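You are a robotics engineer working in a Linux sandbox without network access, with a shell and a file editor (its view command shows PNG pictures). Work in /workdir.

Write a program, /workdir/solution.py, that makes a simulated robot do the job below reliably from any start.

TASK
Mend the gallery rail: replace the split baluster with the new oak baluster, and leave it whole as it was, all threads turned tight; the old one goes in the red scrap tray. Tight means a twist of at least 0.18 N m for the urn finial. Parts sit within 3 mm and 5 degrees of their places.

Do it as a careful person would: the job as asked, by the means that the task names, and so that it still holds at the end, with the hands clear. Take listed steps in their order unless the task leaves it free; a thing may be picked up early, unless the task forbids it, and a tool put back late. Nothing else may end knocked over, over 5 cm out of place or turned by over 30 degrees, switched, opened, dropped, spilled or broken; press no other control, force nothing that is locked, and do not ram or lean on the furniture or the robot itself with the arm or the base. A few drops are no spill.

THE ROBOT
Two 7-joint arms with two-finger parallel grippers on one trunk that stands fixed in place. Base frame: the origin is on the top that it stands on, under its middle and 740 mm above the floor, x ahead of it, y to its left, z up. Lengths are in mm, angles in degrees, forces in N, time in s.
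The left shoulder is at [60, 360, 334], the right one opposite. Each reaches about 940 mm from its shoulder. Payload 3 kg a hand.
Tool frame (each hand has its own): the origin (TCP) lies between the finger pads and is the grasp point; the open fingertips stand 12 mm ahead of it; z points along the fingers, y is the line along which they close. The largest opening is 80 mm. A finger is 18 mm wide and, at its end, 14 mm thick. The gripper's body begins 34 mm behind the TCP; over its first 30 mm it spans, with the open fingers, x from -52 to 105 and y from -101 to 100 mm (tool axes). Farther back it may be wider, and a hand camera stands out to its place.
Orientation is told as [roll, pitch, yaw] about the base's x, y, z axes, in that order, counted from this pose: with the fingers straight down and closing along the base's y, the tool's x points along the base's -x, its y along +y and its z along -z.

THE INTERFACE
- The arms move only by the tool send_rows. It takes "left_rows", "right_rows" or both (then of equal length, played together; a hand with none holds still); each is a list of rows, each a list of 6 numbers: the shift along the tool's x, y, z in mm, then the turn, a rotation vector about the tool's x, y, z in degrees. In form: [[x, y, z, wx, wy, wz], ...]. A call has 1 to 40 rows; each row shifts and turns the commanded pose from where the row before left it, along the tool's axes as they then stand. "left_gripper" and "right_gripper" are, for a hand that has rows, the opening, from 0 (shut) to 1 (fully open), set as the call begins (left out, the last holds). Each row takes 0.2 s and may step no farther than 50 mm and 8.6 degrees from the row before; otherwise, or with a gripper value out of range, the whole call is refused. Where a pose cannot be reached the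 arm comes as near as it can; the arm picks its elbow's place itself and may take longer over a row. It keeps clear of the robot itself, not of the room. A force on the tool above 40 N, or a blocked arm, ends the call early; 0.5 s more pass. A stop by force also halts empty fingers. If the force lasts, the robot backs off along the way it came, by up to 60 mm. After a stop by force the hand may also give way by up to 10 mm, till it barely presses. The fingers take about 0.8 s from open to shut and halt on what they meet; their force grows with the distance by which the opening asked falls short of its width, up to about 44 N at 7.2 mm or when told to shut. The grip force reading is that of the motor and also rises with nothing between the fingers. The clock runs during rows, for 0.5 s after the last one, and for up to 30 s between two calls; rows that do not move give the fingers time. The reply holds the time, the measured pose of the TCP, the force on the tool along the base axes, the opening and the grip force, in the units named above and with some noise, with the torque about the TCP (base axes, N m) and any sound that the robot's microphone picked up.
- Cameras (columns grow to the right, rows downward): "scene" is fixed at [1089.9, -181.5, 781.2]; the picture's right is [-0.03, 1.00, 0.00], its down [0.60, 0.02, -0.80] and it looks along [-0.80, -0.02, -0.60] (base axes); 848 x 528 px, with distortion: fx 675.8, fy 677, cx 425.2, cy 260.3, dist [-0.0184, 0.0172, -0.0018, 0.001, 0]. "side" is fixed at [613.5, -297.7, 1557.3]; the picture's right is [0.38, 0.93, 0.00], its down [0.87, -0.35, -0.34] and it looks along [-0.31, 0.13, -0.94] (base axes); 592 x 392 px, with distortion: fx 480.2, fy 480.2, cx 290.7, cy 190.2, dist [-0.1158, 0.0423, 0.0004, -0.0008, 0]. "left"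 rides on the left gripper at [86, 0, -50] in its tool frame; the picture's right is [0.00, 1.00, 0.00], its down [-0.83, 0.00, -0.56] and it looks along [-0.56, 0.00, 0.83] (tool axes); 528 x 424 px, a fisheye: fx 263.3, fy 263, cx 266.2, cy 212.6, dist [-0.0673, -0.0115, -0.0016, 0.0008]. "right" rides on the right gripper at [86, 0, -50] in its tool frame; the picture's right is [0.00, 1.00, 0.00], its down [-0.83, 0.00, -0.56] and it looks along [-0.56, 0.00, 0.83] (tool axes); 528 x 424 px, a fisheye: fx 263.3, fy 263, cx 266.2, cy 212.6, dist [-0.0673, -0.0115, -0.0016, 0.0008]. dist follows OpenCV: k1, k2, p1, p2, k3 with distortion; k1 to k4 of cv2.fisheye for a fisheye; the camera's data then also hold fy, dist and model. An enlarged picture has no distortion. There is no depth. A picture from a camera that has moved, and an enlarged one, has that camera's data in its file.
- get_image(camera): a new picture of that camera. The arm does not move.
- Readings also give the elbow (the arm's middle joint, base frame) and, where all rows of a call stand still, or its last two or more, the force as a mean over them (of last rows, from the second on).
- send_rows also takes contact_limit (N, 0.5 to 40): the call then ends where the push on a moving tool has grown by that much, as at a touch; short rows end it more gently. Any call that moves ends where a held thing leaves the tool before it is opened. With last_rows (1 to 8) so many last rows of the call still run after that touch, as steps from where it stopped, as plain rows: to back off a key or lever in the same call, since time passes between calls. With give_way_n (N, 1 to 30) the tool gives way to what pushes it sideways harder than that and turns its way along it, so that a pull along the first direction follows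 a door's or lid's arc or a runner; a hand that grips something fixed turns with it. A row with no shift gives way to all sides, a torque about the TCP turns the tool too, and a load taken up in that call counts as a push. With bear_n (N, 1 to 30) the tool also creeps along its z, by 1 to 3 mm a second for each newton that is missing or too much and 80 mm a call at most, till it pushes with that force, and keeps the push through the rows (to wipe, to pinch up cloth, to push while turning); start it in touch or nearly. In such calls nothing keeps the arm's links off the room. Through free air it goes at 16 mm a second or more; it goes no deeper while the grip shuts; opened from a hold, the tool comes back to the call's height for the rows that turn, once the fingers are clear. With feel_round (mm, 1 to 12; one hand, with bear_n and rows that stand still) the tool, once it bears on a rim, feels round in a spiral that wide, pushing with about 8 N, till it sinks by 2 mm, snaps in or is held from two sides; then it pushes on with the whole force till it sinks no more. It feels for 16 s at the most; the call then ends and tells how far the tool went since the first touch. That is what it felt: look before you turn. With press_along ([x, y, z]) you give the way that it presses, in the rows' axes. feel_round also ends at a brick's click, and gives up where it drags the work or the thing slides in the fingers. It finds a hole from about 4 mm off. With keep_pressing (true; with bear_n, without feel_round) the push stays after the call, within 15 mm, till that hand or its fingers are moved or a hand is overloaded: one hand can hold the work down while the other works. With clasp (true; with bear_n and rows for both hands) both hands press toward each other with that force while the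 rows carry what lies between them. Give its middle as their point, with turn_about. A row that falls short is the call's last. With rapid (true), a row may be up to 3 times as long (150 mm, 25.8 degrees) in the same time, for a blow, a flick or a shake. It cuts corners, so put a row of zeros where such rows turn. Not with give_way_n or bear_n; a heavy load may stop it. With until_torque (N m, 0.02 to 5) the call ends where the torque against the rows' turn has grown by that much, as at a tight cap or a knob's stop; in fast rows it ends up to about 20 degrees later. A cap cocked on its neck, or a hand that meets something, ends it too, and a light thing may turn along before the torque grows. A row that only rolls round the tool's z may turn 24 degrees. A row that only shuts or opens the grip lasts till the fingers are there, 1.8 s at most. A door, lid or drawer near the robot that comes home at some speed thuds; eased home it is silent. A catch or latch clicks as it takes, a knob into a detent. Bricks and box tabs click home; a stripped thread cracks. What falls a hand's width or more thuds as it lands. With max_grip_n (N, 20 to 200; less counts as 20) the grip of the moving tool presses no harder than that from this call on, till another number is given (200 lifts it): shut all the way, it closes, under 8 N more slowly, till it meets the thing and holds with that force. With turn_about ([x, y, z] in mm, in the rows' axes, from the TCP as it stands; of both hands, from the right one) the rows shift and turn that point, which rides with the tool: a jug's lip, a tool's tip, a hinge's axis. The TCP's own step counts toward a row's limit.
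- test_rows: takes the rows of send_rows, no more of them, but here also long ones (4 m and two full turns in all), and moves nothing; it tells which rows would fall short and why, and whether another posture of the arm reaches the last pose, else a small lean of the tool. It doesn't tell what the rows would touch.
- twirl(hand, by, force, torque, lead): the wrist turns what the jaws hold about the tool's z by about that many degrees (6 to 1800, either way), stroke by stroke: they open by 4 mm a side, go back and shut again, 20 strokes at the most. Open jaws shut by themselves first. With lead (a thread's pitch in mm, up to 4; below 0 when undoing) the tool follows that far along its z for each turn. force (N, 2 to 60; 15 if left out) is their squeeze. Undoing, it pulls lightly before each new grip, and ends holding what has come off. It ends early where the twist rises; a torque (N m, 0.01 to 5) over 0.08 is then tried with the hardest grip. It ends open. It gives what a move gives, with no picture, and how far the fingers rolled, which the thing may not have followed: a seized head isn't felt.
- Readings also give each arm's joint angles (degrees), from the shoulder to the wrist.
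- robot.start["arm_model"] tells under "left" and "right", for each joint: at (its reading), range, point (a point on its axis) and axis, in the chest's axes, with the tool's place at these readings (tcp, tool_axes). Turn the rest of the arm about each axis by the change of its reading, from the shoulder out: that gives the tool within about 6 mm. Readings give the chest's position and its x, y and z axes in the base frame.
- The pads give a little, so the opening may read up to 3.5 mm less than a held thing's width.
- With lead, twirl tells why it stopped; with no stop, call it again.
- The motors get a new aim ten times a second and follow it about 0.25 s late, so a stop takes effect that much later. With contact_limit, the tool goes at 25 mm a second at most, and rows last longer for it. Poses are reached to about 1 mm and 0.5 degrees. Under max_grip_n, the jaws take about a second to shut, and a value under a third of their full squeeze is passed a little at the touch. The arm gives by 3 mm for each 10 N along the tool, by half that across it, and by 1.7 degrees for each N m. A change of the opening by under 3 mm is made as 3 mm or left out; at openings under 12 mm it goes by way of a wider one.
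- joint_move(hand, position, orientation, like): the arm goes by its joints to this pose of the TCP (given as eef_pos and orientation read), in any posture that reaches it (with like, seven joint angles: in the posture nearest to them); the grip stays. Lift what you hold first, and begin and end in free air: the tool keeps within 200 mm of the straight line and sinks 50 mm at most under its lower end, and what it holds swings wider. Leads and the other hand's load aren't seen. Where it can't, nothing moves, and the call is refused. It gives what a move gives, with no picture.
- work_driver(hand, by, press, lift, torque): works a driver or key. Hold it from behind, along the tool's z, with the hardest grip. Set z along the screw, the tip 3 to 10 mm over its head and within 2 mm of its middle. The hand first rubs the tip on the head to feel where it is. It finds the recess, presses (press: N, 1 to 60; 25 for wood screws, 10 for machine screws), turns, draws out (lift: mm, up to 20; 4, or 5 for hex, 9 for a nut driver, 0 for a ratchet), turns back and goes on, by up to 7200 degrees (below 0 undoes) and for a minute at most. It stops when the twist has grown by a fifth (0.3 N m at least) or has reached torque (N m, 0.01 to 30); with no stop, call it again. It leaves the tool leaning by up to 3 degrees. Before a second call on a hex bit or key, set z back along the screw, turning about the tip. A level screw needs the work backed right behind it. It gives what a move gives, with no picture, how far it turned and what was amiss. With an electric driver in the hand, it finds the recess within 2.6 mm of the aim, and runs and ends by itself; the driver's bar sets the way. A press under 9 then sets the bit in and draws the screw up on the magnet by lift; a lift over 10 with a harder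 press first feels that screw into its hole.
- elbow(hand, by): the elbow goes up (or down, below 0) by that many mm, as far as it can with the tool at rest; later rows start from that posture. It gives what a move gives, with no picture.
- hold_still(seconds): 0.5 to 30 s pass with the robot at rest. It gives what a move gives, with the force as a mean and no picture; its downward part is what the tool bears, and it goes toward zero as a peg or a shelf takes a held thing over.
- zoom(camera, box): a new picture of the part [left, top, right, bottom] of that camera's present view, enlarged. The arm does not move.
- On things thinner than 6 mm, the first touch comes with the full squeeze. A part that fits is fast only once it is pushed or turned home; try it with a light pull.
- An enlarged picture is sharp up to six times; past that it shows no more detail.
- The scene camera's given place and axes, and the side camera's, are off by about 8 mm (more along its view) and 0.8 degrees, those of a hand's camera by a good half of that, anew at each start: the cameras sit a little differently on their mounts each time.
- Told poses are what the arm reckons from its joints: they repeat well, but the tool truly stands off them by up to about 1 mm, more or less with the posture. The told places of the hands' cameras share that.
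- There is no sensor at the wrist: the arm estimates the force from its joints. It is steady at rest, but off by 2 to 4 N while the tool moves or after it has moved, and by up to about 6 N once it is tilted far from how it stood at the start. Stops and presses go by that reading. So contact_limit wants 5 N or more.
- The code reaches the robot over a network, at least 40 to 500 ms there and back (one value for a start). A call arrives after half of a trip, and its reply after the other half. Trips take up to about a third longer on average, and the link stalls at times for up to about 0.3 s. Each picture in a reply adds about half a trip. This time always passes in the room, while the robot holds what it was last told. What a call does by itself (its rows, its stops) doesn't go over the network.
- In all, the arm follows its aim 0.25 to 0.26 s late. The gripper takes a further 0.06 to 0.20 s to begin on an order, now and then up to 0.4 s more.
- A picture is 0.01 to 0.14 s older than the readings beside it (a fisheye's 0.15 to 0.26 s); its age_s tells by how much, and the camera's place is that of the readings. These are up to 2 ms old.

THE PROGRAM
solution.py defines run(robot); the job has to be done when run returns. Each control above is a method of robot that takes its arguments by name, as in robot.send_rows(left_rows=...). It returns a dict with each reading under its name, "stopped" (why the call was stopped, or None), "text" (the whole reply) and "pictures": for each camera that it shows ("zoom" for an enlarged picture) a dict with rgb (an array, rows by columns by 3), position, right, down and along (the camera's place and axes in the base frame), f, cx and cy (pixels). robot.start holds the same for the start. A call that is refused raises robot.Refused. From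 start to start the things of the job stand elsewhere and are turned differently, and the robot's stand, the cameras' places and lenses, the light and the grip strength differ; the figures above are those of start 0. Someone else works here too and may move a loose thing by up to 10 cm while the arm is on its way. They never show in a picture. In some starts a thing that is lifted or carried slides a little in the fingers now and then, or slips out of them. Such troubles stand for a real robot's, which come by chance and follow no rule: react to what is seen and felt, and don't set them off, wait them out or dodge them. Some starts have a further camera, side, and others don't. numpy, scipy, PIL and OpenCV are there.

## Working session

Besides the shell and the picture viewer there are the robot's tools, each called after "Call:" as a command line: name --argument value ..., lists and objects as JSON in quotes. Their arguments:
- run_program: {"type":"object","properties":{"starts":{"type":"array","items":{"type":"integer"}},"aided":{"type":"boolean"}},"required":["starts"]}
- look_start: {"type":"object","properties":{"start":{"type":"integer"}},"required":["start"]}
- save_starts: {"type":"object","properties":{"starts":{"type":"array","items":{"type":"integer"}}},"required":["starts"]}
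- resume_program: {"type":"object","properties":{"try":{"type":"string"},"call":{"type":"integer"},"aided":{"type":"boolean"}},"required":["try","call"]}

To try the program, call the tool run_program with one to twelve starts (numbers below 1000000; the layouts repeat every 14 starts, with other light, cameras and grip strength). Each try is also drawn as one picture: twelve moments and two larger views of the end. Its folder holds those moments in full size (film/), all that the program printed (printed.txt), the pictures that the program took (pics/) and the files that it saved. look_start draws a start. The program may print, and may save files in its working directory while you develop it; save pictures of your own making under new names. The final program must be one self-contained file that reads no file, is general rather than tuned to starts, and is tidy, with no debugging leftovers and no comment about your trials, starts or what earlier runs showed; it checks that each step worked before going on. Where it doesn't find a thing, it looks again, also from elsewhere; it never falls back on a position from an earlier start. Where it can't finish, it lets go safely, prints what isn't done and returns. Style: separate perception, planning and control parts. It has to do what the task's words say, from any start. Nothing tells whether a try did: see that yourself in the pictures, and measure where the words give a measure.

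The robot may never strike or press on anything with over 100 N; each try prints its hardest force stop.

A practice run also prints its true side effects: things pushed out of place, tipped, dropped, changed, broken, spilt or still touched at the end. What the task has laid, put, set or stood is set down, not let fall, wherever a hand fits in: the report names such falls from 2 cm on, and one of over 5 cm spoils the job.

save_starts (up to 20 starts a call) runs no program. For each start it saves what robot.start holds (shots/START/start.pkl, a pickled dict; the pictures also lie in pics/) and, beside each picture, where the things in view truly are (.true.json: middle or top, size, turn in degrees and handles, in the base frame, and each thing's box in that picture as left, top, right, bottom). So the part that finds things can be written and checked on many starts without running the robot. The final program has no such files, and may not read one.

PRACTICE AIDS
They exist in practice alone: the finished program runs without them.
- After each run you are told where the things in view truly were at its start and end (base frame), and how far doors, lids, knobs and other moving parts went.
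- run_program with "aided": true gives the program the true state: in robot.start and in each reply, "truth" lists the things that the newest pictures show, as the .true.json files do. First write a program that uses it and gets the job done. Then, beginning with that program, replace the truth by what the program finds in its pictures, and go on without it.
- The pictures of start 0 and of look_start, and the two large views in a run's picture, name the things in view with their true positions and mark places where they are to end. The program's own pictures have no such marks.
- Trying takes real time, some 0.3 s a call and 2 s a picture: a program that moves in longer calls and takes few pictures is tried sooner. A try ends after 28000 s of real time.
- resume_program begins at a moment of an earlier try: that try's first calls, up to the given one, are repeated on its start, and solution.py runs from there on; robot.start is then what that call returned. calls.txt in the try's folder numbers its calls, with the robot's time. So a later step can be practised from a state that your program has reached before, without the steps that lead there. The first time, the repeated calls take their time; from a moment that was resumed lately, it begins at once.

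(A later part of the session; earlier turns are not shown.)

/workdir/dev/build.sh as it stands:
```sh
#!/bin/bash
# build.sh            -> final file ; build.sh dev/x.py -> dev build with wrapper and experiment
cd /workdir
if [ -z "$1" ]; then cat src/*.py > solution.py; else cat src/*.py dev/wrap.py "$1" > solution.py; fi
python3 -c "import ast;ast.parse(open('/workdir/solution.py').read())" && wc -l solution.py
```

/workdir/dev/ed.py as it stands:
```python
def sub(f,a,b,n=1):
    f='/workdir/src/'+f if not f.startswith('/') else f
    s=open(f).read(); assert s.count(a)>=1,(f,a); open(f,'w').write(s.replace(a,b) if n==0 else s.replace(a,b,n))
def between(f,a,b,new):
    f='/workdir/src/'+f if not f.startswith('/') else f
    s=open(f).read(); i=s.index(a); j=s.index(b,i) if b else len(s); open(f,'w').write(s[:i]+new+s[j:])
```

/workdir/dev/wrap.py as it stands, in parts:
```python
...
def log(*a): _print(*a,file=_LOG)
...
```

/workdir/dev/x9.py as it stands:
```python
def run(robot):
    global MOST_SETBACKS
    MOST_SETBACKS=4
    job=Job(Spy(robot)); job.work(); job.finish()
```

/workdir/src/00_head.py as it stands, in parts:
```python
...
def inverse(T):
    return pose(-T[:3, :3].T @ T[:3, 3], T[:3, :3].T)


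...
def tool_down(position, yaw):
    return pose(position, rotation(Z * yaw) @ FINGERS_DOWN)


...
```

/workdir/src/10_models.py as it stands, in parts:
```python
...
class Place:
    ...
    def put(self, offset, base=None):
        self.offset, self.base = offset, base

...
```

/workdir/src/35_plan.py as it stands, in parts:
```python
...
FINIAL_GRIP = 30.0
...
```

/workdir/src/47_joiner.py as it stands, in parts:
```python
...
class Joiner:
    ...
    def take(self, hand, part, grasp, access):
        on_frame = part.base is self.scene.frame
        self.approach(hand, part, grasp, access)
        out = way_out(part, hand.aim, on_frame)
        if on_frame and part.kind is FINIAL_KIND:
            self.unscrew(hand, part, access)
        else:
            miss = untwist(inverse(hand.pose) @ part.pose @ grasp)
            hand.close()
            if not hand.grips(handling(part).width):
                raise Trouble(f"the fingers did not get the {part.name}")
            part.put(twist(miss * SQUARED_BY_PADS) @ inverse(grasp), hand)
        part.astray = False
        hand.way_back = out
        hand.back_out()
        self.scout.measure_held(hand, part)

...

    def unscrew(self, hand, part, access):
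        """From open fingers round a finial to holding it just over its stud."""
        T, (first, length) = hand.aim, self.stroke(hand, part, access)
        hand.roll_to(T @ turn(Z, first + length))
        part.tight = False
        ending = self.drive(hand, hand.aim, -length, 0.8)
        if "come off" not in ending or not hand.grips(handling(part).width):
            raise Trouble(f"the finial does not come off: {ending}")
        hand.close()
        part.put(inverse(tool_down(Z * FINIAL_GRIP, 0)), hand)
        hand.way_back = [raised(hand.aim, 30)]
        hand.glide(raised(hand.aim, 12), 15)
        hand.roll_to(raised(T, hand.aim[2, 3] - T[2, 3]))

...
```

```bash
cd /workdir; cat > dev/sl.sh <<'E'
#!/bin/bash
# short log: sl.sh run start [maxwidth]
grep -vE " zoom |get_image" /workdir/runs/$(printf %03d $((10#$1)))_start$2/log.txt | sed -E 's/ rows=/ /; s/send_rows/S/; s/joint_move/J/; s/ lead=\S* force=\S*//; s/, /,/g; s/\.0([],])/\1/g; s/ sd=.*//; s/ +/ /g; s/contact_limit/cl/' | cut -c1-${3:-200}
E
dev/sl.sh 22 0 > /tmp/l0; grep -n "TROUBLE" /tmp/l0; n=$(grep -n "TROUBLE" /tmp/l0 | head -1 | cut -d: -f1); sed -n "$((n-14)),$((n+26))p" /tmp/l0
```

```text
199: TROUBLE the left arm fell short
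#135 264s J l t=423.8 p=[121,-108.1,273.3] o=[-6.2,-3.6,-174.9] F=[-0.9,0.1,-0.2] M=[-0.05,0,0] w=33.8/43.9 q=[-15,32,102,131,-30,66,-70] dq=1
#136 265s J l t=425.7 p=[201.4,-149.1,236.7] o=[-5.4,-4.6,-157.2] F=[-0.8,0.2,1] M=[-0.15,0.06,-0.03] w=33.8/44.0 q=[1,21,75,125,-18,56,-70] dq=0
#137 267s J l t=427.7 p=[210.2,-184.1,192.3] o=[-8,-3,-141.3] F=[0.2,1.2,2.5] M=[-0.02,0.19,0.12] w=33.8/44.0 q=[26,24,50,118,-15,54,-58] dq=0
#138 268s J l t=429.4 p=[225.5,-216.2,153] o=[-5.9,2.6,-126.1] F=[-1.7,0.8,1.5] M=[-0.12,-0.02,-0.07] w=33.8/43.9 q=[50,27,25,111,-13,51,-44] dq=1
#139 269s J l t=431.2 p=[206.3,-213.8,104.9] o=[-6.2,4.6,-109] F=[-0.4,0.4,0.6] M=[0.01,-0.02,-0.05] w=33.8/43.9 q=[77,29,-2,112,5,46,-37] dq=0
#140 270s J l t=432.9 p=[210.3,-232.1,120] o=[-0.1,-0.2,-91.3] F=[0.8,1,1.7] M=[0.06,0.15,-0.01] w=33.8/43.6 q=[101,30,-26,114,20,40,-29] dq=3
#141 270s J l t=434.0 p=[199.9,-229.5,109.8] o=[-0.2,-0.2,-90.3] F=[2.3,0.7,2.4] M=[0.01,0.08,0.11] w=33.8/44.0 q=[101,31,-25,115,21,39,-27] dq=4
#142 271s S l 1:[0,0,0,0,0,0] t=435.0 p=[199.7,-230,110.2] o=[-0.2,-0.3,-90.3] F=[2.4,0.6,2.5] M=[0.04,0.1,0.09] w=33.8/43.7
 TRUTH urnfinia[200,-230,108]/155/0
 fit49 sight d=[-0.98 -0.23 0.53 0.2 0.07 -0.01] at=[ 199.62 -230.42 79.82] yaw=-90.35 m=0.67 n=249
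 fit50 sight d=[ 0.83 0.18 -0.83 -0.18 -0.43 0.04] at=[ 199.91 -229.81 80.64] yaw=-90.38 m=0.72 n=338
 HELD finial change [ 0.35 0.16 0.1 0.01 -0.27 0.02] vs nominal [ 0.49 0.32 -0.45 0.01 -0.27 0.08] at [ 199.91 -229.81 80.64]
#145 276s S l 25:[0.1,-0.3,35.6,-0.5,0.3,149.7] t=440.9 p=[200.2,-230.1,85.9] o=[0,0.2,165.1] F=[-0.1,1.1,1.9] M=[-0.08,-0.03,0.09] w=33.8/44.1
 >> left hand out of reach,approached as far as the arm can: row 19 (row 19: the arm would meet the robot's body; short by 1.0 mm and 6.0 degrees)
 TROUBLE the left arm fell short
### 276s cpu=75 Setback: the left arm fell short
=== SAVED 145 put-the-finial-aside
### 276s cpu=75 Step: put the finial aside
#146 284s J l t=447.9 p=[204.5,-229.4,89.6] o=[-0.2,0.6,167.5] F=[-1.3,0.3,0.3] M=[-0.16,-0.07,-0.11] w=33.8/43.9 q=[82,31,-5,115,4,35,-118] dq=1
#147 286s J l t=449.8 p=[207.4,-227.5,101.8] o=[-0.9,1.1,-146.1] F=[1.4,0.9,1.3] M=[0.22,0.2,-0.09] w=33.8/44.1 q=[99,32,-23,114,18,40,-82] dq=1
#148 287s J l t=451.4 p=[201.7,-231.1,113.6] o=[-0.3,0.2,-119.9] F=[1.7,0.7,0.7] M=[-0.05,0.07,-0.07] w=33.8/44.2 q=[104,32,-29,114,23,41,-58] dq=2
#149 287s J l t=452.5 p=[200.1,-229.9,109.6] o=[0.1,0.3,-119.9] F=[0.4,-1.2,1.6] M=[0.25,-0.08,0.08] w=33.8/43.3 q=[109,34,-34,114,27,41,-61] dq=3
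#150 288s S l 1:[0,0,0,0,0,0] t=453.6 p=[199.8,-229.9,109.5] o=[0.1,0.3,-119.9] F=[0.5,-1.2,1.6] M=[0.23,-0.07,0.05] w=33.8/43.8
 TRUTH urnfinia[200,-230,107]/125/0
 fit51 sight d=[-1.36 -0.5 1.13 0.18 0.68 -0.02] at=[ 199.65 -230.22 78.92] yaw=-119.96 m=0.62 n=254
 fit52 sight d=[ 0.93 0.21 -0.92 -0.16 -0.45 -0.01] at=[ 200.24 -229.77 79.85] yaw=-119.96 m=0.76 n=335
 HELD finial change [-0.29 -0.03 0.1 0.02 0.23 -0.02] vs nominal [ 0.2 0.29 -0.35 0.03 -0.05 0.06] at [ 200.24 -229.77 79.85]
#153 290s S l 2:[-0.1,-0,34.9,0,-0.2,0] t=456.1 p=[199.8,-230.5,75] o=[0.1,0.3,-119.9] F=[0.8,0.4,3.7] M=[0,0.12,-0.03] w=33.8/44.4
#154 292s S l 8:[-0,-0,37,0,0,0] cl=9 t=458.6 p=[199.2,-230,37.9] o=[0.1,0.3,-119.9] F=[-0.2,0.4,1.8] M=[0.07,0.05,0.15] w=33.8/44.2
#155 292s S l 6:[-0,-0,12,0,0,0] cl=6 t=460.6 p=[199.2,-230.4,29.9] o=[0.1,0.3,-119.9] F=[0.4,1.3,2.8] M=[0.01,-0.07,0.02] w=33.8/44.1
 >> stopped in row 6 (left hand): the force on the tool changed by as much as was asked; the commanded pose now lies on the row's line,as far along as the tool got
#156 293s S l 1:[0,0,0,0,0,0] gripper=0.7 t=461.8 p=[199.1,-230.4,29.8] o=[0.1,0.3,-119.9] F=[0.4,1.2,2.1] M=[0.02,-0.03,0] w=55.8/0.1
#157 294s S l 9:[0,0,-45,0,0,0] cl=15 t=464.4 p=[199.6,-229.8,74.7] o=[0.1,0.3,-120] F=[0.6,-0.6,1.5] M=[0.29,0.01,0.03] w=55.8/0.1
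#158 294s S l 1:[0,0,0,0,0,0] t=465.5 p=[199.7,-229.8,74.6] o=[0.1,0.3,-119.9] F=[0.5,-0.8,1.4] M=[0.32,0.02,0.02] w=55.8/0.0
 TRUTH urnfinia[199,-230,28]/125/0
 fit53 confirm d=[-0.88 -0.15 -0.02 0.01 -0. -0. ] at=[ 199.12 -230.15 -0.02] yaw=-120.00 m=0.67 n=210
=== SAVED 159 take-off-the-finial
### 295s cpu=81 Step: take off the finial
 PLAN top rail right scores -1.0 3.8 to [234.29 195.71 9. ] yaw 45 cpu 9
 PLAN sub rail left scores -0.2 -1.3 to [520. 230. 7.] yaw 120 cpu 7
 PLAN finial left scores 2.2 5.7 to [ 300. -210. 28.] yaw 0 cpu 19
```

```bash
cd /workdir; dev/sl.sh 22 0 170 > /tmp/l0; n=$(grep -n "check the result" /tmp/l0 | head -1 | cut -d: -f1); sed -n "$((n-42)),\$p" /tmp/l0
```

```text
 >> fingers rolled: 150.0 | strokes: 2
#762 1187s S l 8:[0,0,0,0,0,-150.3] t=1774.8 p=[294.6,-5.2,216.4] o=[-0.2,0,15.5] F=[0.8,-0.2,1.7] M=[0.16,0.16,-0.04] w=51.5/0.1
#763 1187s S l 1:[0.4,-0.1,0.1,-0.1,0.1,0.4] t=1775.8 p=[294.5,-5.2,216.2] o=[0.2,-0.1,14.6] F=[0.4,-0.5,2.2] M=[0.2,0.11,-0.01] w=51.5/0.1
#764 1193s twirl l by=150.0 torque=0.3 t=1784.2 p=[294.5,-5.9,215.8] o=[-0.2,0.4,-135.3] F=[-0.6,-1.5,1.2] M=[0.38,-0.16,0.07] w=51.8/0.1
 >> fingers rolled: 150.0 | strokes: 2
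#765 1194s S l 8:[0,0,0,0,0,-150.1] t=1786.7 p=[294.4,-5.6,215.6] o=[0.3,-0.2,14.8] F=[0.3,-0.7,-0.2] M=[0.1,0.05,-0.26] w=51.8/0.0
#766 1194s S l 1:[0,0.3,-0.2,0.3,0.2,0] t=1787.7 p=[294.5,-5.5,215.6] o=[-0.2,-0.1,14.5] F=[0.4,-1,-0.1] M=[0.18,0.06,-0.22] w=51.8/0.0
#767 1200s twirl l by=150.0 torque=0.3 t=1796.1 p=[294.8,-5.6,216.2] o=[0,-0.1,-135.4] F=[-0.1,0.2,0.8] M=[-0.01,0.1,0.1] w=51.8/0.0
 >> fingers rolled: 150.0 | strokes: 2
#768 1201s S l 8:[0,0,0,0,0,-150.2] t=1798.5 p=[294.6,-5.1,215.8] o=[-0.2,0,15.2] F=[0.7,-0.2,0.9] M=[0.26,0.22,-0.07] w=51.8/0.0
#769 1201s S l 1:[0.4,-0,0.5,-0.1,-0,0.2] t=1799.6 p=[294.5,-5.1,215.8] o=[-0.2,0,14.8] F=[0.8,-0.2,0.7] M=[0.25,0.23,-0.08] w=51.8/0.1
#770 1209s twirl l by=150.0 torque=0.3 t=1808.1 p=[295.2,-4.8,215.4] o=[0,0,-135.4] F=[-0.9,-0.4,1.1] M=[0.03,-0.05,0] w=51.5/0.1
 >> fingers rolled: 150.0 | strokes: 2
#771 1209s S l 8:[0,0,0,0,0,-150.2] t=1810.5 p=[295.7,-4.8,215.2] o=[-0.2,0.1,15] F=[1.2,-0.8,0.7] M=[0.12,0.05,-0.01] w=51.5/0.1
#772 1210s S l 1:[1.3,-0.3,0.3,-0.1,-0.1,0.1] t=1811.6 p=[294.1,-6,215] o=[-0.2,0.1,14.6] F=[1.5,-0.6,1.1] M=[0.22,0.12,-0.02] w=51.5/0.1
#773 1217s twirl l by=150.0 torque=0.3 t=1819.9 p=[294.8,-4.9,214.3] o=[-0.3,-0.1,-135.4] F=[-0.5,-1.1,0.4] M=[0.34,-0.09,-0.08] w=51.5/0.1
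 >> fingers rolled: 150.0 | strokes: 2
#774 1218s S l 8:[0,0,0,0,0,-150.2] t=1822.4 p=[294.5,-5,214.2] o=[0,0.1,15.1] F=[0.4,-1.3,0.1] M=[0.32,0.16,0] w=51.5/0.0
#775 1218s S l 1:[0.4,-0.4,-0.4,0.1,-0.2,0.2] t=1823.5 p=[294.5,-5,214.2] o=[0,0,14.9] F=[0.7,-1.1,0.4] M=[0.3,0.2,-0.02] w=51.5/0.0
#776 1225s twirl l by=150.0 torque=0.3 t=1831.8 p=[294.5,-5.2,214.7] o=[-0.1,0.1,-135.6] F=[0.8,1.1,0] M=[0,-0.04,0.11] w=51.8/0.1
 >> fingers rolled: 150.0 | strokes: 2
#777 1225s S l 8:[0,0,0,0,0,-150.4] t=1834.3 p=[294.8,-4.8,214.4] o=[0.1,-0.1,15.5] F=[0.7,-1.5,1] M=[0.07,0.04,-0.24] w=51.8/0.0
#778 1226s S l 1:[0.4,-0.4,0.3,0.1,0.1,0.4] t=1835.3 p=[294.9,-6.1,214.5] o=[0.1,-0.1,14.5] F=[0.9,-1.4,1.2] M=[0.06,0.1,-0.28] w=51.8/0.1
#779 1233s twirl l by=150.0 torque=0.3 t=1843.7 p=[294.9,-5.7,214.1] o=[-0.1,-0.2,-135.4] F=[-0.1,1.1,2.3] M=[-0.02,-0.03,0.18] w=51.5/0.1
 >> fingers rolled: 150.0 | strokes: 2
#780 1234s S l 8:[0,0,0,0,0,-150.2] t=1846.1 p=[295.2,-5.4,214] o=[0,0,15.3] F=[0.8,0,0.4] M=[0.25,0.1,-0.1] w=51.5/0.0
#781 1234s S l 1:[0.7,0.3,0.3,-0,-0.1,0.3] t=1847.2 p=[294,-5.6,213.8] o=[0,0,14.4] F=[0.5,0.7,0.4] M=[0.28,0,-0.07] w=51.5/0.0
#782 1246s twirl l by=150.0 torque=0.3 t=1862.4 p=[294.9,-5.7,213.5] o=[0,0,-75.4] F=[0.9,-0.8,1.7] M=[0.18,0.17,0.12] w=51.5/0.1
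 >> fingers rolled: 85.0 | strokes: 3 | stopped: the twist at the wrist rose to the torque asked for
#783 1247s S l 5:[0,0,0,0,0,-90.2] t=1864.3 p=[295.3,-5.4,213.3] o=[0.1,-0.2,15.1] F=[-0.3,-0.1,1.4] M=[0.11,0.14,0.05] w=51.5/0.1
#784 1247s S l 1:[0.7,0.3,1.4,0.1,0.1,0.2] t=1865.4 p=[293.9,-5.6,212.3] o=[0.2,-0.2,14.6] F=[0.2,-0.1,1.4] M=[0.16,0.21,0.09] w=51.5/0.0
#785 1249s S l 2:[0,0,0,0,0,0] max_grip_n=30 gripper=0.0 t=1867.9 p=[293.9,-5.9,212.1] o=[-0.2,0,14.6] F=[-0.2,-0.7,1.7] M=[0.29,0.05,0.09] w=33.8/26.9
#786 1250s S l 1:[0,0,0,0,0,3] t=1869.0 p=[294.4,-5.7,212.1] o=[-0.2,0,12.5] F=[0.7,-1,1.9] M=[0.21,-0.04,0.74] w=33.8/26.8
#787 1251s S l 1:[0,0,0,0,0,0] t=1870.0 p=[294.4,-5.7,212.1] o=[-0.2,0,12.2] F=[1.1,-0.4,2.7] M=[0.42,-0.17,0.57] w=33.8/27.0
#788 1252s S l 1:[0,0,0,0,0,3] t=1871.0 p=[294.3,-5.7,212.1] o=[-0.2,0,9.6] F=[0.1,-1.7,0.6] M=[0.21,0,0.79] w=33.8/27.4
#789 1253s S l 1:[0,0,0,0,0,0] t=1872.0 p=[294.3,-5.7,212.1] o=[-0.2,0.1,9.2] F=[-0.7,-1.4,1.5] M=[0.37,-0.11,0.57] w=33.8/26.3
#790 1254s S l 1:[0,0,0,0,0,0] gripper=0.7 t=1873.5 p=[294.3,-5.8,212.1] o=[-0.2,0.1,8.6] F=[-0.4,-1.4,1.1] M=[0.19,0.02,0.16] w=56.2/0.0
#791 1255s S l 9:[0,0,-45,0,0,0] cl=15 t=1876.1 p=[293.5,-5,257.1] o=[-0.2,0.1,8.6] F=[1.7,-0.7,-1.3] M=[0.07,0.27,-0.07] w=56.2/0.0
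#792 1255s S l 1:[0,0,0,0,0,0] t=1877.2 p=[293.6,-5,257] o=[-0.2,0.1,8.6] F=[1.7,-0.5,-1.3] M=[0.07,0.26,-0.06] w=56.2/0.0
 TRUTH galleryb[148,-88,95]/29/0 oakbalus[198,-61,90]/29/0 moldedto[149,-89,173]/29/0 urnfinia[295,-5,209]/-123/0
 fit163 confirm d=[-0.21 -1.2 -0.05 0.01 -0.01 -0. ] at=[293.33 -5.95 183.55] yaw=29.45 m=0.59 n=215
=== SAVED 793 check-the-result
### 1256s cpu=210 Step: check the result
#794 1257s J l t=1880.6 p=[280.1,-80.5,286.8] o=[-6.3,6.5,-68] F=[-0.8,0,-0.8] M=[0.08,0.09,0.1] w=56.2/0.1 q=[34,-3,27,127,8,63,-10] dq=3
#795 1258s J l t=1883.3 p=[272.9,-137.6,310.5] o=[-15.8,-6.4,-141.5] F=[0.6,-1.4,0.5] M=[0.32,0.24,0.05] w=56.2/0.0 q=[35,10,30,109,5,76,-79] dq=0
#796 1259s J l t=1885.9 p=[273.5,-177.7,324.2] o=[0.1,-24.9,144.3] F=[1.1,-0.2,0] M=[-0.06,0.25,0.15] w=56.2/0.1 q=[38,22,31,92,2,90,-147] dq=1
#797 1259s S l 1:[0,0,0,0,0,0] t=1887.0 p=[273.4,-177.7,324.4] o=[0,-24.8,144.4] F=[0.8,-0.3,0.2] M=[-0.07,0.21,0.14] w=56.2/0.0
 fit164 sight d=[ 1.26 -0.26 -1.99 0.12 -0.06 -0.03] at=[149.43 -87.89 -0.51] yaw=29.41 m=0.64 n=692
 fit165 sight d=[-0.74 0.4 0.1 0.01 0. 0.04] at=[148.6 -87.9 -0.42] yaw=29.45 m=0.69 n=1394
 fit166 inspect d=[-0.24 -0.27 -0.37 -0.19 0.04 0. ] at=[ 51. -143.4 18.01] yaw=29.45 m=0.70 n=186
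 fit167 inspect d=[-0.28 -0.28 -0.5 -0.3 -0.01 0. ] at=[ 99.74 -115.9 17.98] yaw=29.45 m=0.71 n=190
 fit168 inspect d=[-0.16 -0.3 -0.33 -0.18 -0. 0. ] at=[148.62 -88.32 18.25] yaw=29.45 m=0.73 n=200
 fit169 inspect d=[-0.09 -0.08 -0.55 -0.15 0.05 0. ] at=[246.09 -33.02 18.23] yaw=29.45 m=0.69 n=197
 fit170 inspect d=[ 0.16 0.26 -0.31 0. -0.01 -0. ] at=[148.67 -88.25 149.27] yaw=29.45 m=0.79 n=337
 fit171 inspect d=[ 0.78 -0.31 0.16 -0.04 0.08 0. ] at=[149.5 -88.51 163.74] yaw=29.45 m=0.82 n=581
 fit172 inspect d=[-0.12 0.48 0.24 -0.22 0.29 -0. ] at=[ 2.05 -170.94 181.52] yaw=29.45 m=0.76 n=177
 fit173 inspect d=[-0.04 -0.11 0.56 0.06 -0.08 -0. ] at=[294.98 -6.21 182.44] yaw=29.45 m=0.69 n=271
 fit174 inspect d=[ 0.2 0.05 -0.61 -0.11 -0.27 0. ] at=[197.51 -60.59 18.08] yaw=-60.55 m=0.69 n=398
#801 1264s J l t=1892.3 p=[387.8,-50.1,264.4] o=[-6.1,-10.8,-174.4] F=[1.1,-0.8,1] M=[0.16,0.06,0.16] w=56.2/0.1 q=[28,7,22,119,3,66,-126] dq=1
#802 1264s J l t=1894.1 p=[440.5,128.9,218.4] o=[0.1,-0.1,-134.9] F=[0.9,0.2,-0.1] M=[0.08,0.19,-0.14] w=56.2/0.1 q=[19,-8,13,146,3,41,-106] dq=3
#803 1264s S l 1:[0,0,0,0,0,0] t=1895.1 p=[440.4,128.5,218.3] o=[0,0,-135] F=[0.9,0.1,-0.2] M=[0.08,0.18,-0.13] w=56.2/0.1
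 fit175 sight d=[ 0.93 -0.74 -0.01 0.01 -0. -0.04] at=[417.66 106.54 -0.3 ] yaw=135.02 m=0.72 n=307
 fit176 sight d=[-0.59 0.89 -0.06 -0.07 0. 0.01] at=[417.46 105.5 -0.36] yaw=135.04 m=0.83 n=728
 fit177 sight d=[-0.17 0.88 -0. -0.01 0.01 -0.12] at=[368.12 156.33 14.69] yaw=-135.05 m=0.58 n=193
 fit178 sight d=[ 0.31 -1.06 0.01 -0.01 -0.01 0.19] at=[367.43 155.2 14.69] yaw=-134.86 m=0.60 n=606
=== SAVED 807 done
#808 1268s J l t=1899.2 p=[465,37.7,399.5] o=[8.8,0.6,-127.4] F=[0.8,0.2,0.6] M=[0.14,0.01,0.01] w=56.2/0.0 q=[28,-13,10,125,2,59,-90] dq=1
#809 1268s J l t=1900.9 p=[415.4,-2.8,597.6] o=[17.5,-3.9,-120.1] F=[0.7,0.1,0.5] M=[0.19,0,-0.2] w=56.2/0.1 q=[38,-18,7,104,2,76,-75] dq=0
#810 1269s J l t=1902.5 p=[315.4,30.6,775.4] o=[24.1,-12.6,-113.8] F=[0.7,-0.9,1.4] M=[0.4,0.2,0] w=56.2/0.0 q=[46,-23,4,83,1,93,-60] dq=1
#811 1270s J l t=1904.8 p=[203.5,137.6,899.9] o=[27.4,-24.3,-108.6] F=[0,0.4,0.8] M=[0.22,-0.05,0.1] w=56.2/0.1 q=[58,-28,0,62,0,110,-45] dq=1
=== SAVED 811 done
### 1270s cpu=213 The gallery rail is mended.
```

```bash
cd /workdir; python3 - <<'E'
import sys; sys.path.insert(0,'dev')
from ed import *
sub('47_joiner.py','self.unscrew(hand, part, access)','self.unscrew(hand, part, grasp, access)')
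sub('47_joiner.py','def unscrew(self, hand, part, access):','def unscrew(self, hand, part, grasp, access):')
sub('47_joiner.py','part.put(inverse(tool_down(Z * FINIAL_GRIP, 0)), hand)','part.put(inverse(grasp), hand)')
E
dev/build.sh dev/x9.py; grep -E "###|TROUBLE|PLAN" runs/022_start7/log.txt | sed -E 's/ +/ /g' | cut -c1-150; du -sh runs; df -h /workdir | tail -1; free -m
```

```text
2109 solution.py
### 0s cpu=1 Step: find the parts
### 55s cpu=25 Step: take off the finial
 PLAN top rail left scores -0.6 4.3 to [404.29 405.71 9. ] yaw 45 cpu 8
 PLAN sub rail left scores -0.2 -0.7 to [ 250. -150. 7.] yaw 25 cpu 16
 PLAN finial right scores 1.5 6.9 to [180. 190. 28.] yaw 0 cpu 14
### 270s cpu=75 Step: take off the finial
 PLAN top rail left scores -0.5 4.3 to [404.29 405.71 9. ] yaw 45 cpu 7
 PLAN sub rail left scores -0.4 -0.8 to [ 250. -150. 7.] yaw 25 cpu 13
 PLAN finial left scores 2.1 6.5 to [370. 590. 28.] yaw 0 cpu 17
### 498s cpu=116 Step: take off the top rail
 PLAN top rail left scores -0.7 3.6 to [407.82 370.27 9. ] yaw 35 cpu 8
### 541s cpu=130 Step: take off the sub rail
 PLAN sub rail left scores -0.4 -0.1 to [370. 470. 7.] yaw 35 cpu 13
### 589s cpu=146 Step: scrap the split baluster
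 PLAN split baluster left scores -1.2 -1.2 to [559.83 247.13 14.97] yaw 135 cpu 3
### 626s cpu=153 Step: fit the new baluster
 PLAN new baluster right scores -0.5 -1.1 to [298.47 98.99 89.51] yaw -24 cpu 1
### 666s cpu=159 Step: fit the sub rail
 PLAN sub rail left scores -1.1 -0.5 to [260.27 56.92 156.19] yaw 47 cpu 1
### 719s cpu=164 Step: fit the top rail
 PLAN top rail left scores -0.5 -0.8 to [260.58 57.96 172.64] yaw 47 cpu 2
### 774s cpu=169 Step: fit the finial
 PLAN finial right scores -0.3 1.5 to [146.59 -65.11 210.72] yaw 114 cpu 4
### 980s cpu=177 Step: fit the finial
 PLAN finial left scores -0.3 2.2 to [374.94 179.49 209.78] yaw 130 cpu 3
### 1154s cpu=182 Step: check the result
### 1167s cpu=184 The gallery rail is mended.
860M	runs
/dev/vda        252G  2.4G   79G   3% /
               total        used        free      shared  buff/cache   available
Mem:            3984         346        3347          13         516        3637
Swap:              0           0           0
```

Call:
run_program --starts '[3,9,10,12,13,5,8]' --aided true

```text
start 3: the program ran to its end; ended at 3037 s after 1190 calls; force stops 0; side effects: none; picture: runs/023_start3/film.png
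truly, at the start (base frame, mm): gallery base rail middle [169.0, -109.0, 95.0], turned 91.0 degrees; oak baluster middle [171.0, -221.0, 90.0], turned 91.0 degrees; oak baluster middle [170.0, -165.0, 90.0], turned 91.0 degrees; oak baluster middle [169.0, -109.0, 90.0], turned 91.0 degrees; oak baluster middle [295.0, 123.0, 11.0], turned 108.0 degrees; oak baluster middle [167.0, 3.0, 90.0], turned 91.0 degrees; mortised sub rail middle [169.0, -109.0, 157.0], turned 91.0 degrees; molded top rail middle [169.0, -109.0, 173.0], turned 91.0 degrees; urn finial middle [172.0, -277.0, 209.0], turned 91.0 degrees; urn finial middle [166.0, 59.0, 209.0], turned 91.0 degrees; split baluster middle [168.0, -53.0, 90.0], turned 91.0 degrees; red scrap tray top [220.0, 270.0, 4.0], turned 90.0 degrees
truly, at the end (base frame, mm): gallery base rail middle [169.0, -110.0, 95.0], turned 91.0 degrees; oak baluster middle [172.0, -222.0, 90.0], turned 91.0 degrees; oak baluster middle [171.0, -166.0, 90.0], turned 91.0 degrees; oak baluster middle [169.0, -110.0, 90.0], turned 91.0 degrees; oak baluster middle [295.0, 123.0, 11.0], turned 108.0 degrees; oak baluster middle [167.0, 2.0, 90.0], turned 91.0 degrees; mortised sub rail middle [169.0, -110.0, 157.0], turned 91.0 degrees; molded top rail middle [169.0, -110.0, 173.0], turned 91.0 degrees; urn finial middle [173.0, -278.0, 215.0], turned -53.0 degrees; urn finial middle [165.0, 58.0, 209.0], turned 92.0 degrees; split baluster middle [168.0, -54.0, 90.0], turned 91.0 degrees; red scrap tray top [220.0, 270.0, 4.0], turned 90.0 degrees
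Step: find the parts
Step: take off the finial
Setback: the finial does not come off: the thread has no end
Step: take off the finial
Setback: the finial does not come off: the thread has no end
Step: take off the finial
Setback: the finial does not come off: the thread has no end
Step: take off the finial
Setback: the finial does not come off: the thread has no end
Not done. Still to do, first of all: take off the finial

start 9: the program ran to its end; ended at 3453 s after 864 calls; force stops 0; side effects: none; picture: runs/023_start9/film.png
truly, at the start (base frame, mm): gallery base rail middle [121.0, -100.0, 95.0], turned 45.0 degrees; oak baluster middle [42.0, -179.0, 90.0], turned 45.0 degrees; oak baluster middle [81.0, -139.0, 90.0], turned 45.0 degrees; oak baluster middle [121.0, -100.0, 90.0], turned 45.0 degrees; oak baluster middle [383.0, -63.0, 11.0], turned 42.0 degrees; oak baluster middle [200.0, -21.0, 90.0], turned 45.0 degrees; mortised sub rail middle [121.0, -100.0, 157.0], turned 45.0 degrees; molded top rail middle [121.0, -100.0, 173.0], turned 45.0 degrees; urn finial middle [2.0, -219.0, 209.0], turned 45.0 degrees; urn finial middle [240.0, 19.0, 209.0], turned 45.0 degrees; split baluster middle [161.0, -60.0, 90.0], turned 45.0 degrees; red scrap tray top [417.0, 106.0, 4.0], turned 45.0 degrees; red scrap tray middle [417.0, 106.0, 15.0], turned 45.0 degrees
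truly, at the end (base frame, mm): gallery base rail middle [122.0, -101.0, 95.0], turned 45.0 degrees; oak baluster middle [43.0, -181.0, 90.0], turned 45.0 degrees; oak baluster middle [83.0, -141.0, 90.0], turned 45.0 degrees; oak baluster middle [122.0, -101.0, 90.0], turned 45.0 degrees; oak baluster middle [383.0, -63.0, 11.0], turned 42.0 degrees; oak baluster middle [201.0, -22.0, 90.0], turned 45.0 degrees; mortised sub rail middle [122.0, -101.0, 157.0], turned 45.0 degrees; molded top rail middle [122.0, -101.0, 173.0], turned 45.0 degrees; urn finial middle [4.0, -220.0, 215.0], turned -71.0 degrees; urn finial middle [241.0, 18.0, 209.0], turned 46.0 degrees; split baluster middle [162.0, -61.0, 90.0], turned 45.0 degrees; red scrap tray top [417.0, 106.0, 4.0], turned 45.0 degrees
Step: find the parts
Step: take off the finial
Setback: the finial does not come off: the thread has no end
Step: take off the finial
Setback: the finial does not come off: the thread has no end
Step: take off the finial
Setback: the finial does not come off: the thread has no end
Step: take off the finial
Setback: the finial does not come off: the thread has no end
Not done. Still to do, first of all: take off the finial

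start 10: the program ran to its end; ended at 128 s after 66 calls; force stops 0; side effects: none; picture: runs/023_start10/film.png
truly, at the start (base frame, mm): gallery base rail middle [131.0, -81.0, 95.0], turned 50.0 degrees; oak baluster middle [59.0, -167.0, 90.0], turned 50.0 degrees; oak baluster middle [95.0, -124.0, 90.0], turned 50.0 degrees; oak baluster middle [131.0, -81.0, 90.0], turned 50.0 degrees; oak baluster middle [375.0, -84.0, 11.0], turned 29.0 degrees; oak baluster middle [203.0, 5.0, 90.0], turned 50.0 degrees; mortised sub rail middle [131.0, -81.0, 157.0], turned 50.0 degrees; molded top rail middle [131.0, -81.0, 173.0], turned 50.0 degrees; urn finial middle [24.0, -210.0, 209.0], turned 50.0 degrees; urn finial middle [239.0, 48.0, 209.0], turned 50.0 degrees; split baluster middle [167.0, -38.0, 90.0], turned 50.0 degrees; red scrap tray top [417.0, 106.0, 4.0], turned 45.0 degrees
truly, at the end (base frame, mm): gallery base rail middle [131.0, -81.0, 95.0], turned 50.0 degrees; oak baluster middle [59.0, -167.0, 90.0], turned 50.0 degrees; oak baluster middle [95.0, -124.0, 90.0], turned 50.0 degrees; oak baluster middle [131.0, -81.0, 90.0], turned 50.0 degrees; oak baluster middle [375.0, -84.0, 11.0], turned 29.0 degrees; oak baluster middle [203.0, 5.0, 90.0], turned 50.0 degrees; mortised sub rail middle [131.0, -81.0, 157.0], turned 50.0 degrees; molded top rail middle [131.0, -81.0, 173.0], turned 50.0 degrees; urn finial middle [24.0, -210.0, 209.0], turned 50.0 degrees; urn finial middle [239.0, 48.0, 209.0], turned 50.0 degrees; split baluster middle [167.0, -38.0, 90.0], turned 50.0 degrees; red scrap tray top [417.0, 106.0, 4.0], turned 45.0 degrees
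Step: find the parts
Step: take off the finial
Setback: no way to move the finial
Step: take off the finial
Setback: no way to move the finial
Step: take off the finial
Setback: no way to move the finial
Step: take off the finial
Setback: no way to move the finial
Not done. Still to do, first of all: take off the finial

start 12: the program ran to its end; ended at 1553 s after 744 calls; force stops 0; side effects: none; picture: runs/023_start12/film.png
truly, at the start (base frame, mm): gallery base rail middle [210.0, 4.0, 95.0], turned 41.0 degrees; oak baluster middle [126.0, -70.0, 90.0], turned 41.0 degrees; oak baluster middle [168.0, -33.0, 90.0], turned 41.0 degrees; oak baluster middle [210.0, 4.0, 90.0], turned 41.0 degrees; oak baluster middle [502.0, 92.0, 11.0], turned 56.0 degrees; oak baluster middle [294.0, 78.0, 90.0], turned 41.0 degrees; mortised sub rail middle [210.0, 4.0, 157.0], turned 41.0 degrees; molded top rail middle [210.0, 4.0, 173.0], turned 41.0 degrees; urn finial middle [84.0, -107.0, 209.0], turned 41.0 degrees; urn finial middle [336.0, 115.0, 209.0], turned 41.0 degrees; split baluster middle [252.0, 41.0, 90.0], turned 41.0 degrees; red scrap tray top [488.0, 247.0, 4.0], turned 45.0 degrees; red scrap tray middle [488.0, 247.0, 15.0], turned 45.0 degrees
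truly, at the end (base frame, mm): gallery base rail middle [211.0, 3.0, 95.0], turned 42.0 degrees; oak baluster middle [128.0, -71.0, 90.0], turned 42.0 degrees; oak baluster middle [170.0, -34.0, 90.0], turned 42.0 degrees; oak baluster middle [211.0, 3.0, 90.0], turned 42.0 degrees; oak baluster middle [253.0, 41.0, 90.0], turned -138.0 degrees; oak baluster middle [295.0, 78.0, 90.0], turned 42.0 degrees; mortised sub rail middle [211.0, 3.0, 157.0], turned 42.0 degrees; molded top rail middle [212.0, 4.0, 173.0], turned 42.0 degrees; urn finial middle [86.0, -108.0, 209.0], turned 94.0 degrees; urn finial middle [337.0, 115.0, 209.0], turned 98.0 degrees; split baluster middle [488.0, 247.0, 15.0], turned -135.0 degrees; red scrap tray top [488.0, 247.0, 4.0], turned 45.0 degrees
Step: find the parts
Step: take off the finial
Step: take off the finial
Step: take off the top rail
Step: take off the sub rail
Step: scrap the split baluster
Step: fit the new baluster
Step: fit the sub rail
Step: fit the top rail
Step: fit the finial
Step: fit the finial
Step: check the result
The gallery rail is mended.

start 13: the program ran to its end; ended at 3270 s after 692 calls; force stops 0; side effects: none; picture: runs/023_start13/film.png
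truly, at the start (base frame, mm): gallery base rail middle [151.0, -89.0, 95.0], turned 43.0 degrees; oak baluster middle [69.0, -165.0, 90.0], turned 43.0 degrees; oak baluster middle [110.0, -127.0, 90.0], turned 43.0 degrees; oak baluster middle [151.0, -89.0, 90.0], turned 43.0 degrees; oak baluster middle [372.0, -55.0, 11.0], turned 83.0 degrees; oak baluster middle [232.0, -12.0, 90.0], turned 43.0 degrees; mortised sub rail middle [151.0, -89.0, 157.0], turned 43.0 degrees; molded top rail middle [151.0, -89.0, 173.0], turned 43.0 degrees; urn finial middle [28.0, -204.0, 209.0], turned 43.0 degrees; urn finial middle [273.0, 26.0, 209.0], turned 43.0 degrees; split baluster middle [191.0, -50.0, 90.0], turned 43.0 degrees; red scrap tray top [417.0, 106.0, 4.0], turned 45.0 degrees; red scrap tray middle [417.0, 106.0, 15.0], turned 45.0 degrees
truly, at the end (base frame, mm): gallery base rail middle [152.0, -90.0, 95.0], turned 43.0 degrees; oak baluster middle [70.0, -166.0, 90.0], turned 43.0 degrees; oak baluster middle [111.0, -128.0, 90.0], turned 43.0 degrees; oak baluster middle [152.0, -90.0, 90.0], turned 43.0 degrees; oak baluster middle [372.0, -55.0, 11.0], turned 83.0 degrees; oak baluster middle [233.0, -13.0, 90.0], turned 43.0 degrees; molded top rail middle [152.0, -90.0, 173.0], turned 43.0 degrees; urn finial middle [30.0, -205.0, 215.0], turned 88.0 degrees; urn finial middle [274.0, 26.0, 209.0], turned 44.0 degrees; split baluster middle [192.0, -51.0, 90.0], turned 43.0 degrees; red scrap tray top [417.0, 106.0, 4.0], turned 45.0 degrees
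Step: find the parts
Step: take off the finial
Setback: the finial does not come off: the thread has no end
Step: take off the finial
Setback: the finial does not come off: the thread has no end
Step: take off the finial
Setback: the finial does not come off: the thread has no end
Step: take off the finial
Setback: the finial does not come off: the thread has no end
Not done. Still to do, first of all: take off the finial

start 5: the program ran to its end; ended at 1492 s after 542 calls; force stops 0; side effects: none; picture: runs/023_start5/film.png
truly, at the start (base frame, mm): gallery base rail middle [136.0, -48.0, 95.0], turned 54.0 degrees; oak baluster middle [70.0, -139.0, 90.0], turned 54.0 degrees; oak baluster middle [103.0, -93.0, 90.0], turned 54.0 degrees; oak baluster middle [136.0, -48.0, 90.0], turned 54.0 degrees; oak baluster middle [383.0, -30.0, 11.0], turned 15.0 degrees; oak baluster middle [201.0, 43.0, 90.0], turned 54.0 degrees; mortised sub rail middle [136.0, -48.0, 157.0], turned 54.0 degrees; molded top rail middle [136.0, -48.0, 173.0], turned 54.0 degrees; urn finial middle [38.0, -184.0, 209.0], turned 54.0 degrees; urn finial middle [234.0, 89.0, 209.0], turned 54.0 degrees; split baluster middle [168.0, -2.0, 90.0], turned 54.0 degrees; red scrap tray top [417.0, 177.0, 4.0], turned 45.0 degrees; red scrap tray middle [417.0, 177.0, 15.0], turned 45.0 degrees
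truly, at the end (base frame, mm): gallery base rail middle [136.0, -48.0, 95.0], turned 54.0 degrees; oak baluster middle [71.0, -139.0, 90.0], turned 55.0 degrees; oak baluster middle [104.0, -94.0, 90.0], turned 54.0 degrees; oak baluster middle [136.0, -48.0, 90.0], turned 54.0 degrees; oak baluster middle [383.0, -30.0, 11.0], turned 15.0 degrees; oak baluster middle [201.0, 43.0, 90.0], turned 54.0 degrees; mortised sub rail middle [136.0, -48.0, 157.0], turned 54.0 degrees; molded top rail middle [136.0, -48.0, 173.0], turned 54.0 degrees; urn finial middle [39.0, -185.0, 215.0], turned -11.0 degrees; urn finial middle [234.0, 89.0, 209.0], turned 55.0 degrees; split baluster middle [169.0, -3.0, 90.0], turned 54.0 degrees; red scrap tray top [417.0, 177.0, 4.0], turned 45.0 degrees
Step: find the parts
Step: take off the finial
Setback: the finial does not come off: the thread has no end
Step: take off the finial
Setback: the left arm cannot get there
Step: take off the finial
Setback: the left arm cannot get there
Step: take off the finial
Setback: the finial does not come off: the thread has no end
Not done. Still to do, first of all: take off the finial

start 8: the program ran to its end; ended at 964 s after 400 calls; force stops 0; side effects: none; picture: runs/023_start8/film.png
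truly, at the start (base frame, mm): gallery base rail middle [265.0, -17.0, 95.0], turned 46.0 degrees; oak baluster middle [188.0, -98.0, 90.0], turned 46.0 degrees; oak baluster middle [227.0, -58.0, 90.0], turned 46.0 degrees; oak baluster middle [265.0, -17.0, 90.0], turned 46.0 degrees; oak baluster middle [517.0, 95.0, 11.0], turned 38.0 degrees; oak baluster middle [342.0, 64.0, 90.0], turned 46.0 degrees; mortised sub rail middle [265.0, -17.0, 157.0], turned 46.0 degrees; molded top rail middle [265.0, -17.0, 173.0], turned 46.0 degrees; urn finial middle [149.0, -139.0, 209.0], turned 46.0 degrees; urn finial middle [381.0, 104.0, 209.0], turned 46.0 degrees; split baluster middle [304.0, 23.0, 90.0], turned 46.0 degrees; red scrap tray top [559.0, 247.0, 4.0], turned 45.0 degrees
truly, at the end (base frame, mm): gallery base rail middle [266.0, -17.0, 95.0], turned 46.0 degrees; oak baluster middle [189.0, -98.0, 90.0], turned 46.0 degrees; oak baluster middle [228.0, -57.0, 90.0], turned 46.0 degrees; oak baluster middle [266.0, -17.0, 90.0], turned 46.0 degrees; oak baluster middle [518.0, 96.0, 11.0], turned 37.0 degrees; oak baluster middle [344.0, 64.0, 90.0], turned 46.0 degrees; mortised sub rail middle [266.0, -17.0, 157.0], turned 46.0 degrees; molded top rail middle [266.0, -17.0, 173.0], turned 46.0 degrees; urn finial middle [430.0, 471.0, 28.0], turned 132.0 degrees; urn finial middle [372.0, -5.0, 18.0], turned 49.0 degrees; split baluster middle [305.0, 24.0, 90.0], turned 46.0 degrees; red scrap tray top [559.0, 247.0, 4.0], turned 45.0 degrees
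Step: find the parts
Step: take off the finial
Step: take off the finial
Setback: the left arm was stopped: stopped (left hand): the held thing left the tool; the commanded pose is now the measured one
Step: find the finial
Setback: the right arm cannot get there
Step: find the finial
Setback: the right arm cannot get there
Step: find the finial
Setback: the right arm cannot get there
Not done. Still to do, first of all: find the finial
```

```bash
cd /workdir; for s in 13 9 3 5; do echo == $s; dev/sl.sh 23 $s 140 > /tmp/l; n=$(grep -n "TROUBLE" /tmp/l | head -1 | cut -d: -f1); head -$n /tmp/l | grep -A1 twirl | grep -v '^--' | paste - - | sed -E 's/#([0-9]+) [0-9]+s twirl/\1/; s/torque=0.8 t=[0-9.]+//; s/ M=\S*//; s/>> fingers rolled://' | awk 'NR<=2 || NR%4==0' | head -9 | cut -c1-170; done
```

```text
== 13
== 9
80 l by=-60.0  p=[2,-218.6,211.7] o=[-0.1,0,-40] F=[0.1,0.2,-0.1] w=52.4/0.1	  -60.0 | strokes: 1
83 l by=-60.0  p=[1.4,-218.6,211.9] o=[0,-0.1,-40.1] F=[-0.2,0,-1] w=51.9/0.1	  -60.0 | strokes: 1
89 l by=-60.0  p=[1.6,-218.7,212.4] o=[-0.1,-0.2,-40.1] F=[0,1.7,-1.5] w=52.4/0.1	  -60.0 | strokes: 1
101 l by=-60.0  p=[1.4,-218.7,213.2] o=[0.2,-0.1,-39.9] F=[-0.5,1.1,-1.6] w=51.9/0.0	  -60.0 | strokes: 1
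113 l by=-60.0  p=[1.8,-219,213.6] o=[-0.1,-0.3,-39.9] F=[0.9,0.7,-1.4] w=52.4/0.0	  -60.0 | strokes: 1
125 l by=-60.0  p=[1.9,-219,214.7] o=[0,0,-40.1] F=[-1.4,0.3,-1.4] w=52.2/0.0	  -60.0 | strokes: 1
137 l by=-60.0  p=[1.7,-218.8,214.9] o=[0,0,-39.7] F=[-0.1,0.7,0.2] w=52.0/0.1	  -60.0 | strokes: 1
149 l by=-60.0  p=[1.8,-219.1,216.1] o=[0,-0.2,-40.1] F=[-0.4,-1.1,-1.2] w=52.4/0.0	  -60.0 | strokes: 1
161 l by=-60.0  p=[1.8,-219.2,216.4] o=[0,0,-39.7] F=[-1.2,-0.1,0] w=52.0/0.0	  -60.0 | strokes: 1
== 3
== 5
```

```bash
cd /workdir; dev/sl.sh 23 8 200 > /tmp/l; n=$(grep -n "TROUBLE" /tmp/l | head -1 | cut -d: -f1); sed -n "$((n-22)),$((n+14))p" /tmp/l
```

```text
 >> fingers rolled: -150.0 | strokes: 2
#199 583s S l 8:[0,0,0,0,0,150.1] t=625.5 p=[382.3,103.8,219.1] o=[-0.2,0.4,121.1] F=[1.9,-1.9,-0.8] M=[0.27,0.18,-0.01] w=52.0/0.1
#200 583s S l 1:[-0.1,0.2,0.7,-0.2,-0.2,-0.2] t=626.5 p=[382.7,103.9,217] o=[0.1,-0.1,121.5] F=[2,-2,-0.4] M=[0.15,0.21,-0.18] w=52.0/0.2
#201 592s twirl l by=-150.0 torque=0.8 t=637.2 p=[382.6,104,217.4] o=[0,-0.1,-88.3] F=[2,-0.6,-1.4] M=[0.05,0.08,-0.07] w=52.0/0.1
 >> fingers rolled: -150.0 | strokes: 2
#202 593s S l 8:[0,0,0,0,0,150.3] t=639.5 p=[382.2,103.9,217] o=[0,0.2,121.1] F=[1.4,-1.2,-1.4] M=[0.12,0.11,0.1] w=52.0/0.0
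#203 593s S l 1:[0,0.2,-1.2,-0,-0,-0.2] t=640.5 p=[382.2,104.2,218.7] o=[0,0.2,121.6] F=[2.2,-1.1,-1.5] M=[0.02,0.15,-0.02] w=52.0/0.1
#204 601s twirl l by=-150.0 torque=0.8 t=649.1 p=[382.5,104.4,223.5] o=[0.1,0,-88.5] F=[1,-0.1,-1.4] M=[-0.07,0.01,-0.06] w=33.8/41.8
 >> fingers rolled: -150.0 | strokes: 2 | stopped: it has come off its thread and is still held
#205 601s S l 2:[0,0,0,0,0,0] max_grip_n=200 gripper=0.0 t=650.3 p=[382.5,104.4,223.5] o=[0.1,0,-88.5] F=[0.9,-0.1,-1.4] M=[-0.06,0,-0.05] w=33.8/41.6
#206 602s S l 3:[0,0,-12,0,0,0] cl=15 t=651.7 p=[382.3,104.3,236.4] o=[0.1,0,-88.5] F=[0.6,-0.4,-0.7] M=[0.14,0.01,-0.15] w=33.8/40.9
#207 603s S l 4:[0,0,0,0,0,75.1] t=653.3 p=[382.3,103.8,236.7] o=[0.1,0.2,-162.9] F=[1.7,-0.5,-2.4] M=[0.13,0.08,-0.02] w=33.8/41.1
#208 603s S l 1:[-0.2,0.2,0.7,-0,-0.2,0.4] t=654.3 p=[382.3,103.6,235.3] o=[0,0.1,-164] F=[1.7,-0.3,-2.1] M=[0.18,0.18,-0.02] w=33.8/40.9
#209 604s S l 3:[0,0,-14,0,0,0] cl=15 t=655.7 p=[383,103.6,249.4] o=[0.1,0.1,-164] F=[2.3,0.2,-1.2] M=[-0.04,0.23,-0.04] w=33.8/41.6
#210 605s S l 1:[0,0,0,0,0,0] t=656.7 p=[382.8,103.4,249.4] o=[0.1,0.2,-164] F=[2.3,0.3,-1.1] M=[-0.06,0.23,-0.02] w=33.8/41.7
 TRUTH galleryb[266,-17,95]/46/0 oakbalus[189,-98,90]/46/0 oakbalus[228,-57,90]/46/0 oakbalus[344,64,90]/46/0 mortised[266,-17,157]/46/0 moldedto[266,-17,173]/46/0 urnfinia[383,104,246]/62/0 splitbal[
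 fit55 sight d=[-0. -0.18 1.54 0.08 0.24 -0. ] at=[383.12 103.81 217.86] yaw=46.00 m=0.73 n=243
 fit56 sight d=[ 0.54 0.23 -0.65 -0.03 -0.45 0.06] at=[383.48 103.66 218.52] yaw=45.94 m=0.76 n=317
 HELD finial change [ 0.78 -0.09 0.88 0.05 -0.31 0.06] vs nominal [ 0.78 -0.09 0.88 0.05 -0.31 0.06] at [383.48 103.66 218.52]
#213 608s J l t=659.4 p=[413.1,158.6,241.9] o=[0.4,0.5,-155.1] F=[1.5,-1.2,-0.5] M=[0.14,0.11,-0.04] w=33.8/40.7 q=[45,-18,-16,152,-7,45,-120] dq=1
#214 609s J l t=660.9 p=[448.2,230.9,222.5] o=[1.7,-0.7,-143.7] F=[1.5,-0.1,-0.9] M=[0.05,0.15,-0.07] w=0.0/31.7 q=[47,-16,-30,153,-10,41,-118] dq=14
 >> heard: thud | stopped (left hand): the held thing left the tool; the commanded pose is now the measured one
 TROUBLE the left arm was stopped: stopped (left hand): the held thing left the tool; the commanded pose is now the measured one
### 609s cpu=93 Setback: the left arm was stopped: stopped (left hand): the held thing left the tool; the commanded pose is now the measured one
#215 609s S l 1:[0,0,0,0,0,0] gripper=0.7 t=662.5 p=[448.1,230.2,222.8] o=[1.7,-0.7,-143.7] F=[1.3,0,-0.7] M=[-0.01,0.08,-0.19] w=55.8/0.1
=== SAVED 215 find-the-finial
### 609s cpu=93 Step: find the finial
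#216 611s J l t=664.0 p=[461.5,241.1,239.6] o=[0.8,0.3,-144.2] F=[0.8,-0.6,-0.6] M=[0.02,0.08,0] w=55.8/0.0 q=[46,-17,-30,150,-12,45,-119] dq=1
#217 611s J l t=665.7 p=[541.2,222.9,336.4] o=[-0.8,0.6,-170.1] F=[0.8,-0.3,-1.3] M=[0.11,-0.02,0.01] w=55.8/0.1 q=[46,-10,-29,127,-6,61,-149] dq=1
#218 611s J l t=667.5 p=[583.6,186.7,439.7] o=[0,0.1,161.6] F=[0.2,-1.3,-1.1] M=[0.26,-0.13,-0.08] w=55.8/0.0 q=[48,-3,-29,105,-1,77,-179] dq=0
#219 612s S l 1:[0,0,0,0,0,0] t=668.5 p=[583.7,186.6,439.3] o=[0,0.2,161.8] F=[0.4,-1.4,-1.1] M=[0.24,-0.12,-0.11] w=55.8/0.0
 TRUTH oakbalus[518,96,11]/37/90 urnfinia[372,-5,18]/49/90
#221 613s J l t=671.3 p=[700.2,335.2,439.9] o=[0,-0.1,177.8] F=[1.5,-1.4,-1.2] M=[0.18,0.06,-0.02] w=55.8/0.0 q=[24,16,-27,83,7,83,-184] dq=2
#222 613s S l 1:[0,0,0,0,0,0] t=673.1 p=[700.8,336.5,439.6] o=[0.1,-0.2,177.8] F=[1.7,-2.3,-1.3] M=[0.25,0.13,-0.02] w=55.8/0.1
#224 615s J l t=675.9 p=[595.8,340.3,453.9] o=[2.3,-0.9,178.3] F=[2.5,-0.9,-0.2] M=[0.1,0.09,-0.07] w=55.8/0.2 q=[27,-5,-25,105,0,80,-179] dq=4
#225 615s J l t=677.5 p=[481,331.4,440.1] o=[0.1,0.2,176.2] F=[0,-0.3,-1.3] M=[0.06,-0.05,-0.12] w=55.8/0.0 q=[21,-26,-14,128,-6,77,-174] dq=0
#226 616s S l 1:[0,0,0,0,0,0] t=679.3 p=[480,332,439.2] o=[0.2,0.1,176.2] F=[0,-1.7,-0.8] M=[0.26,-0.04,0.01] w=55.8/0.0
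```

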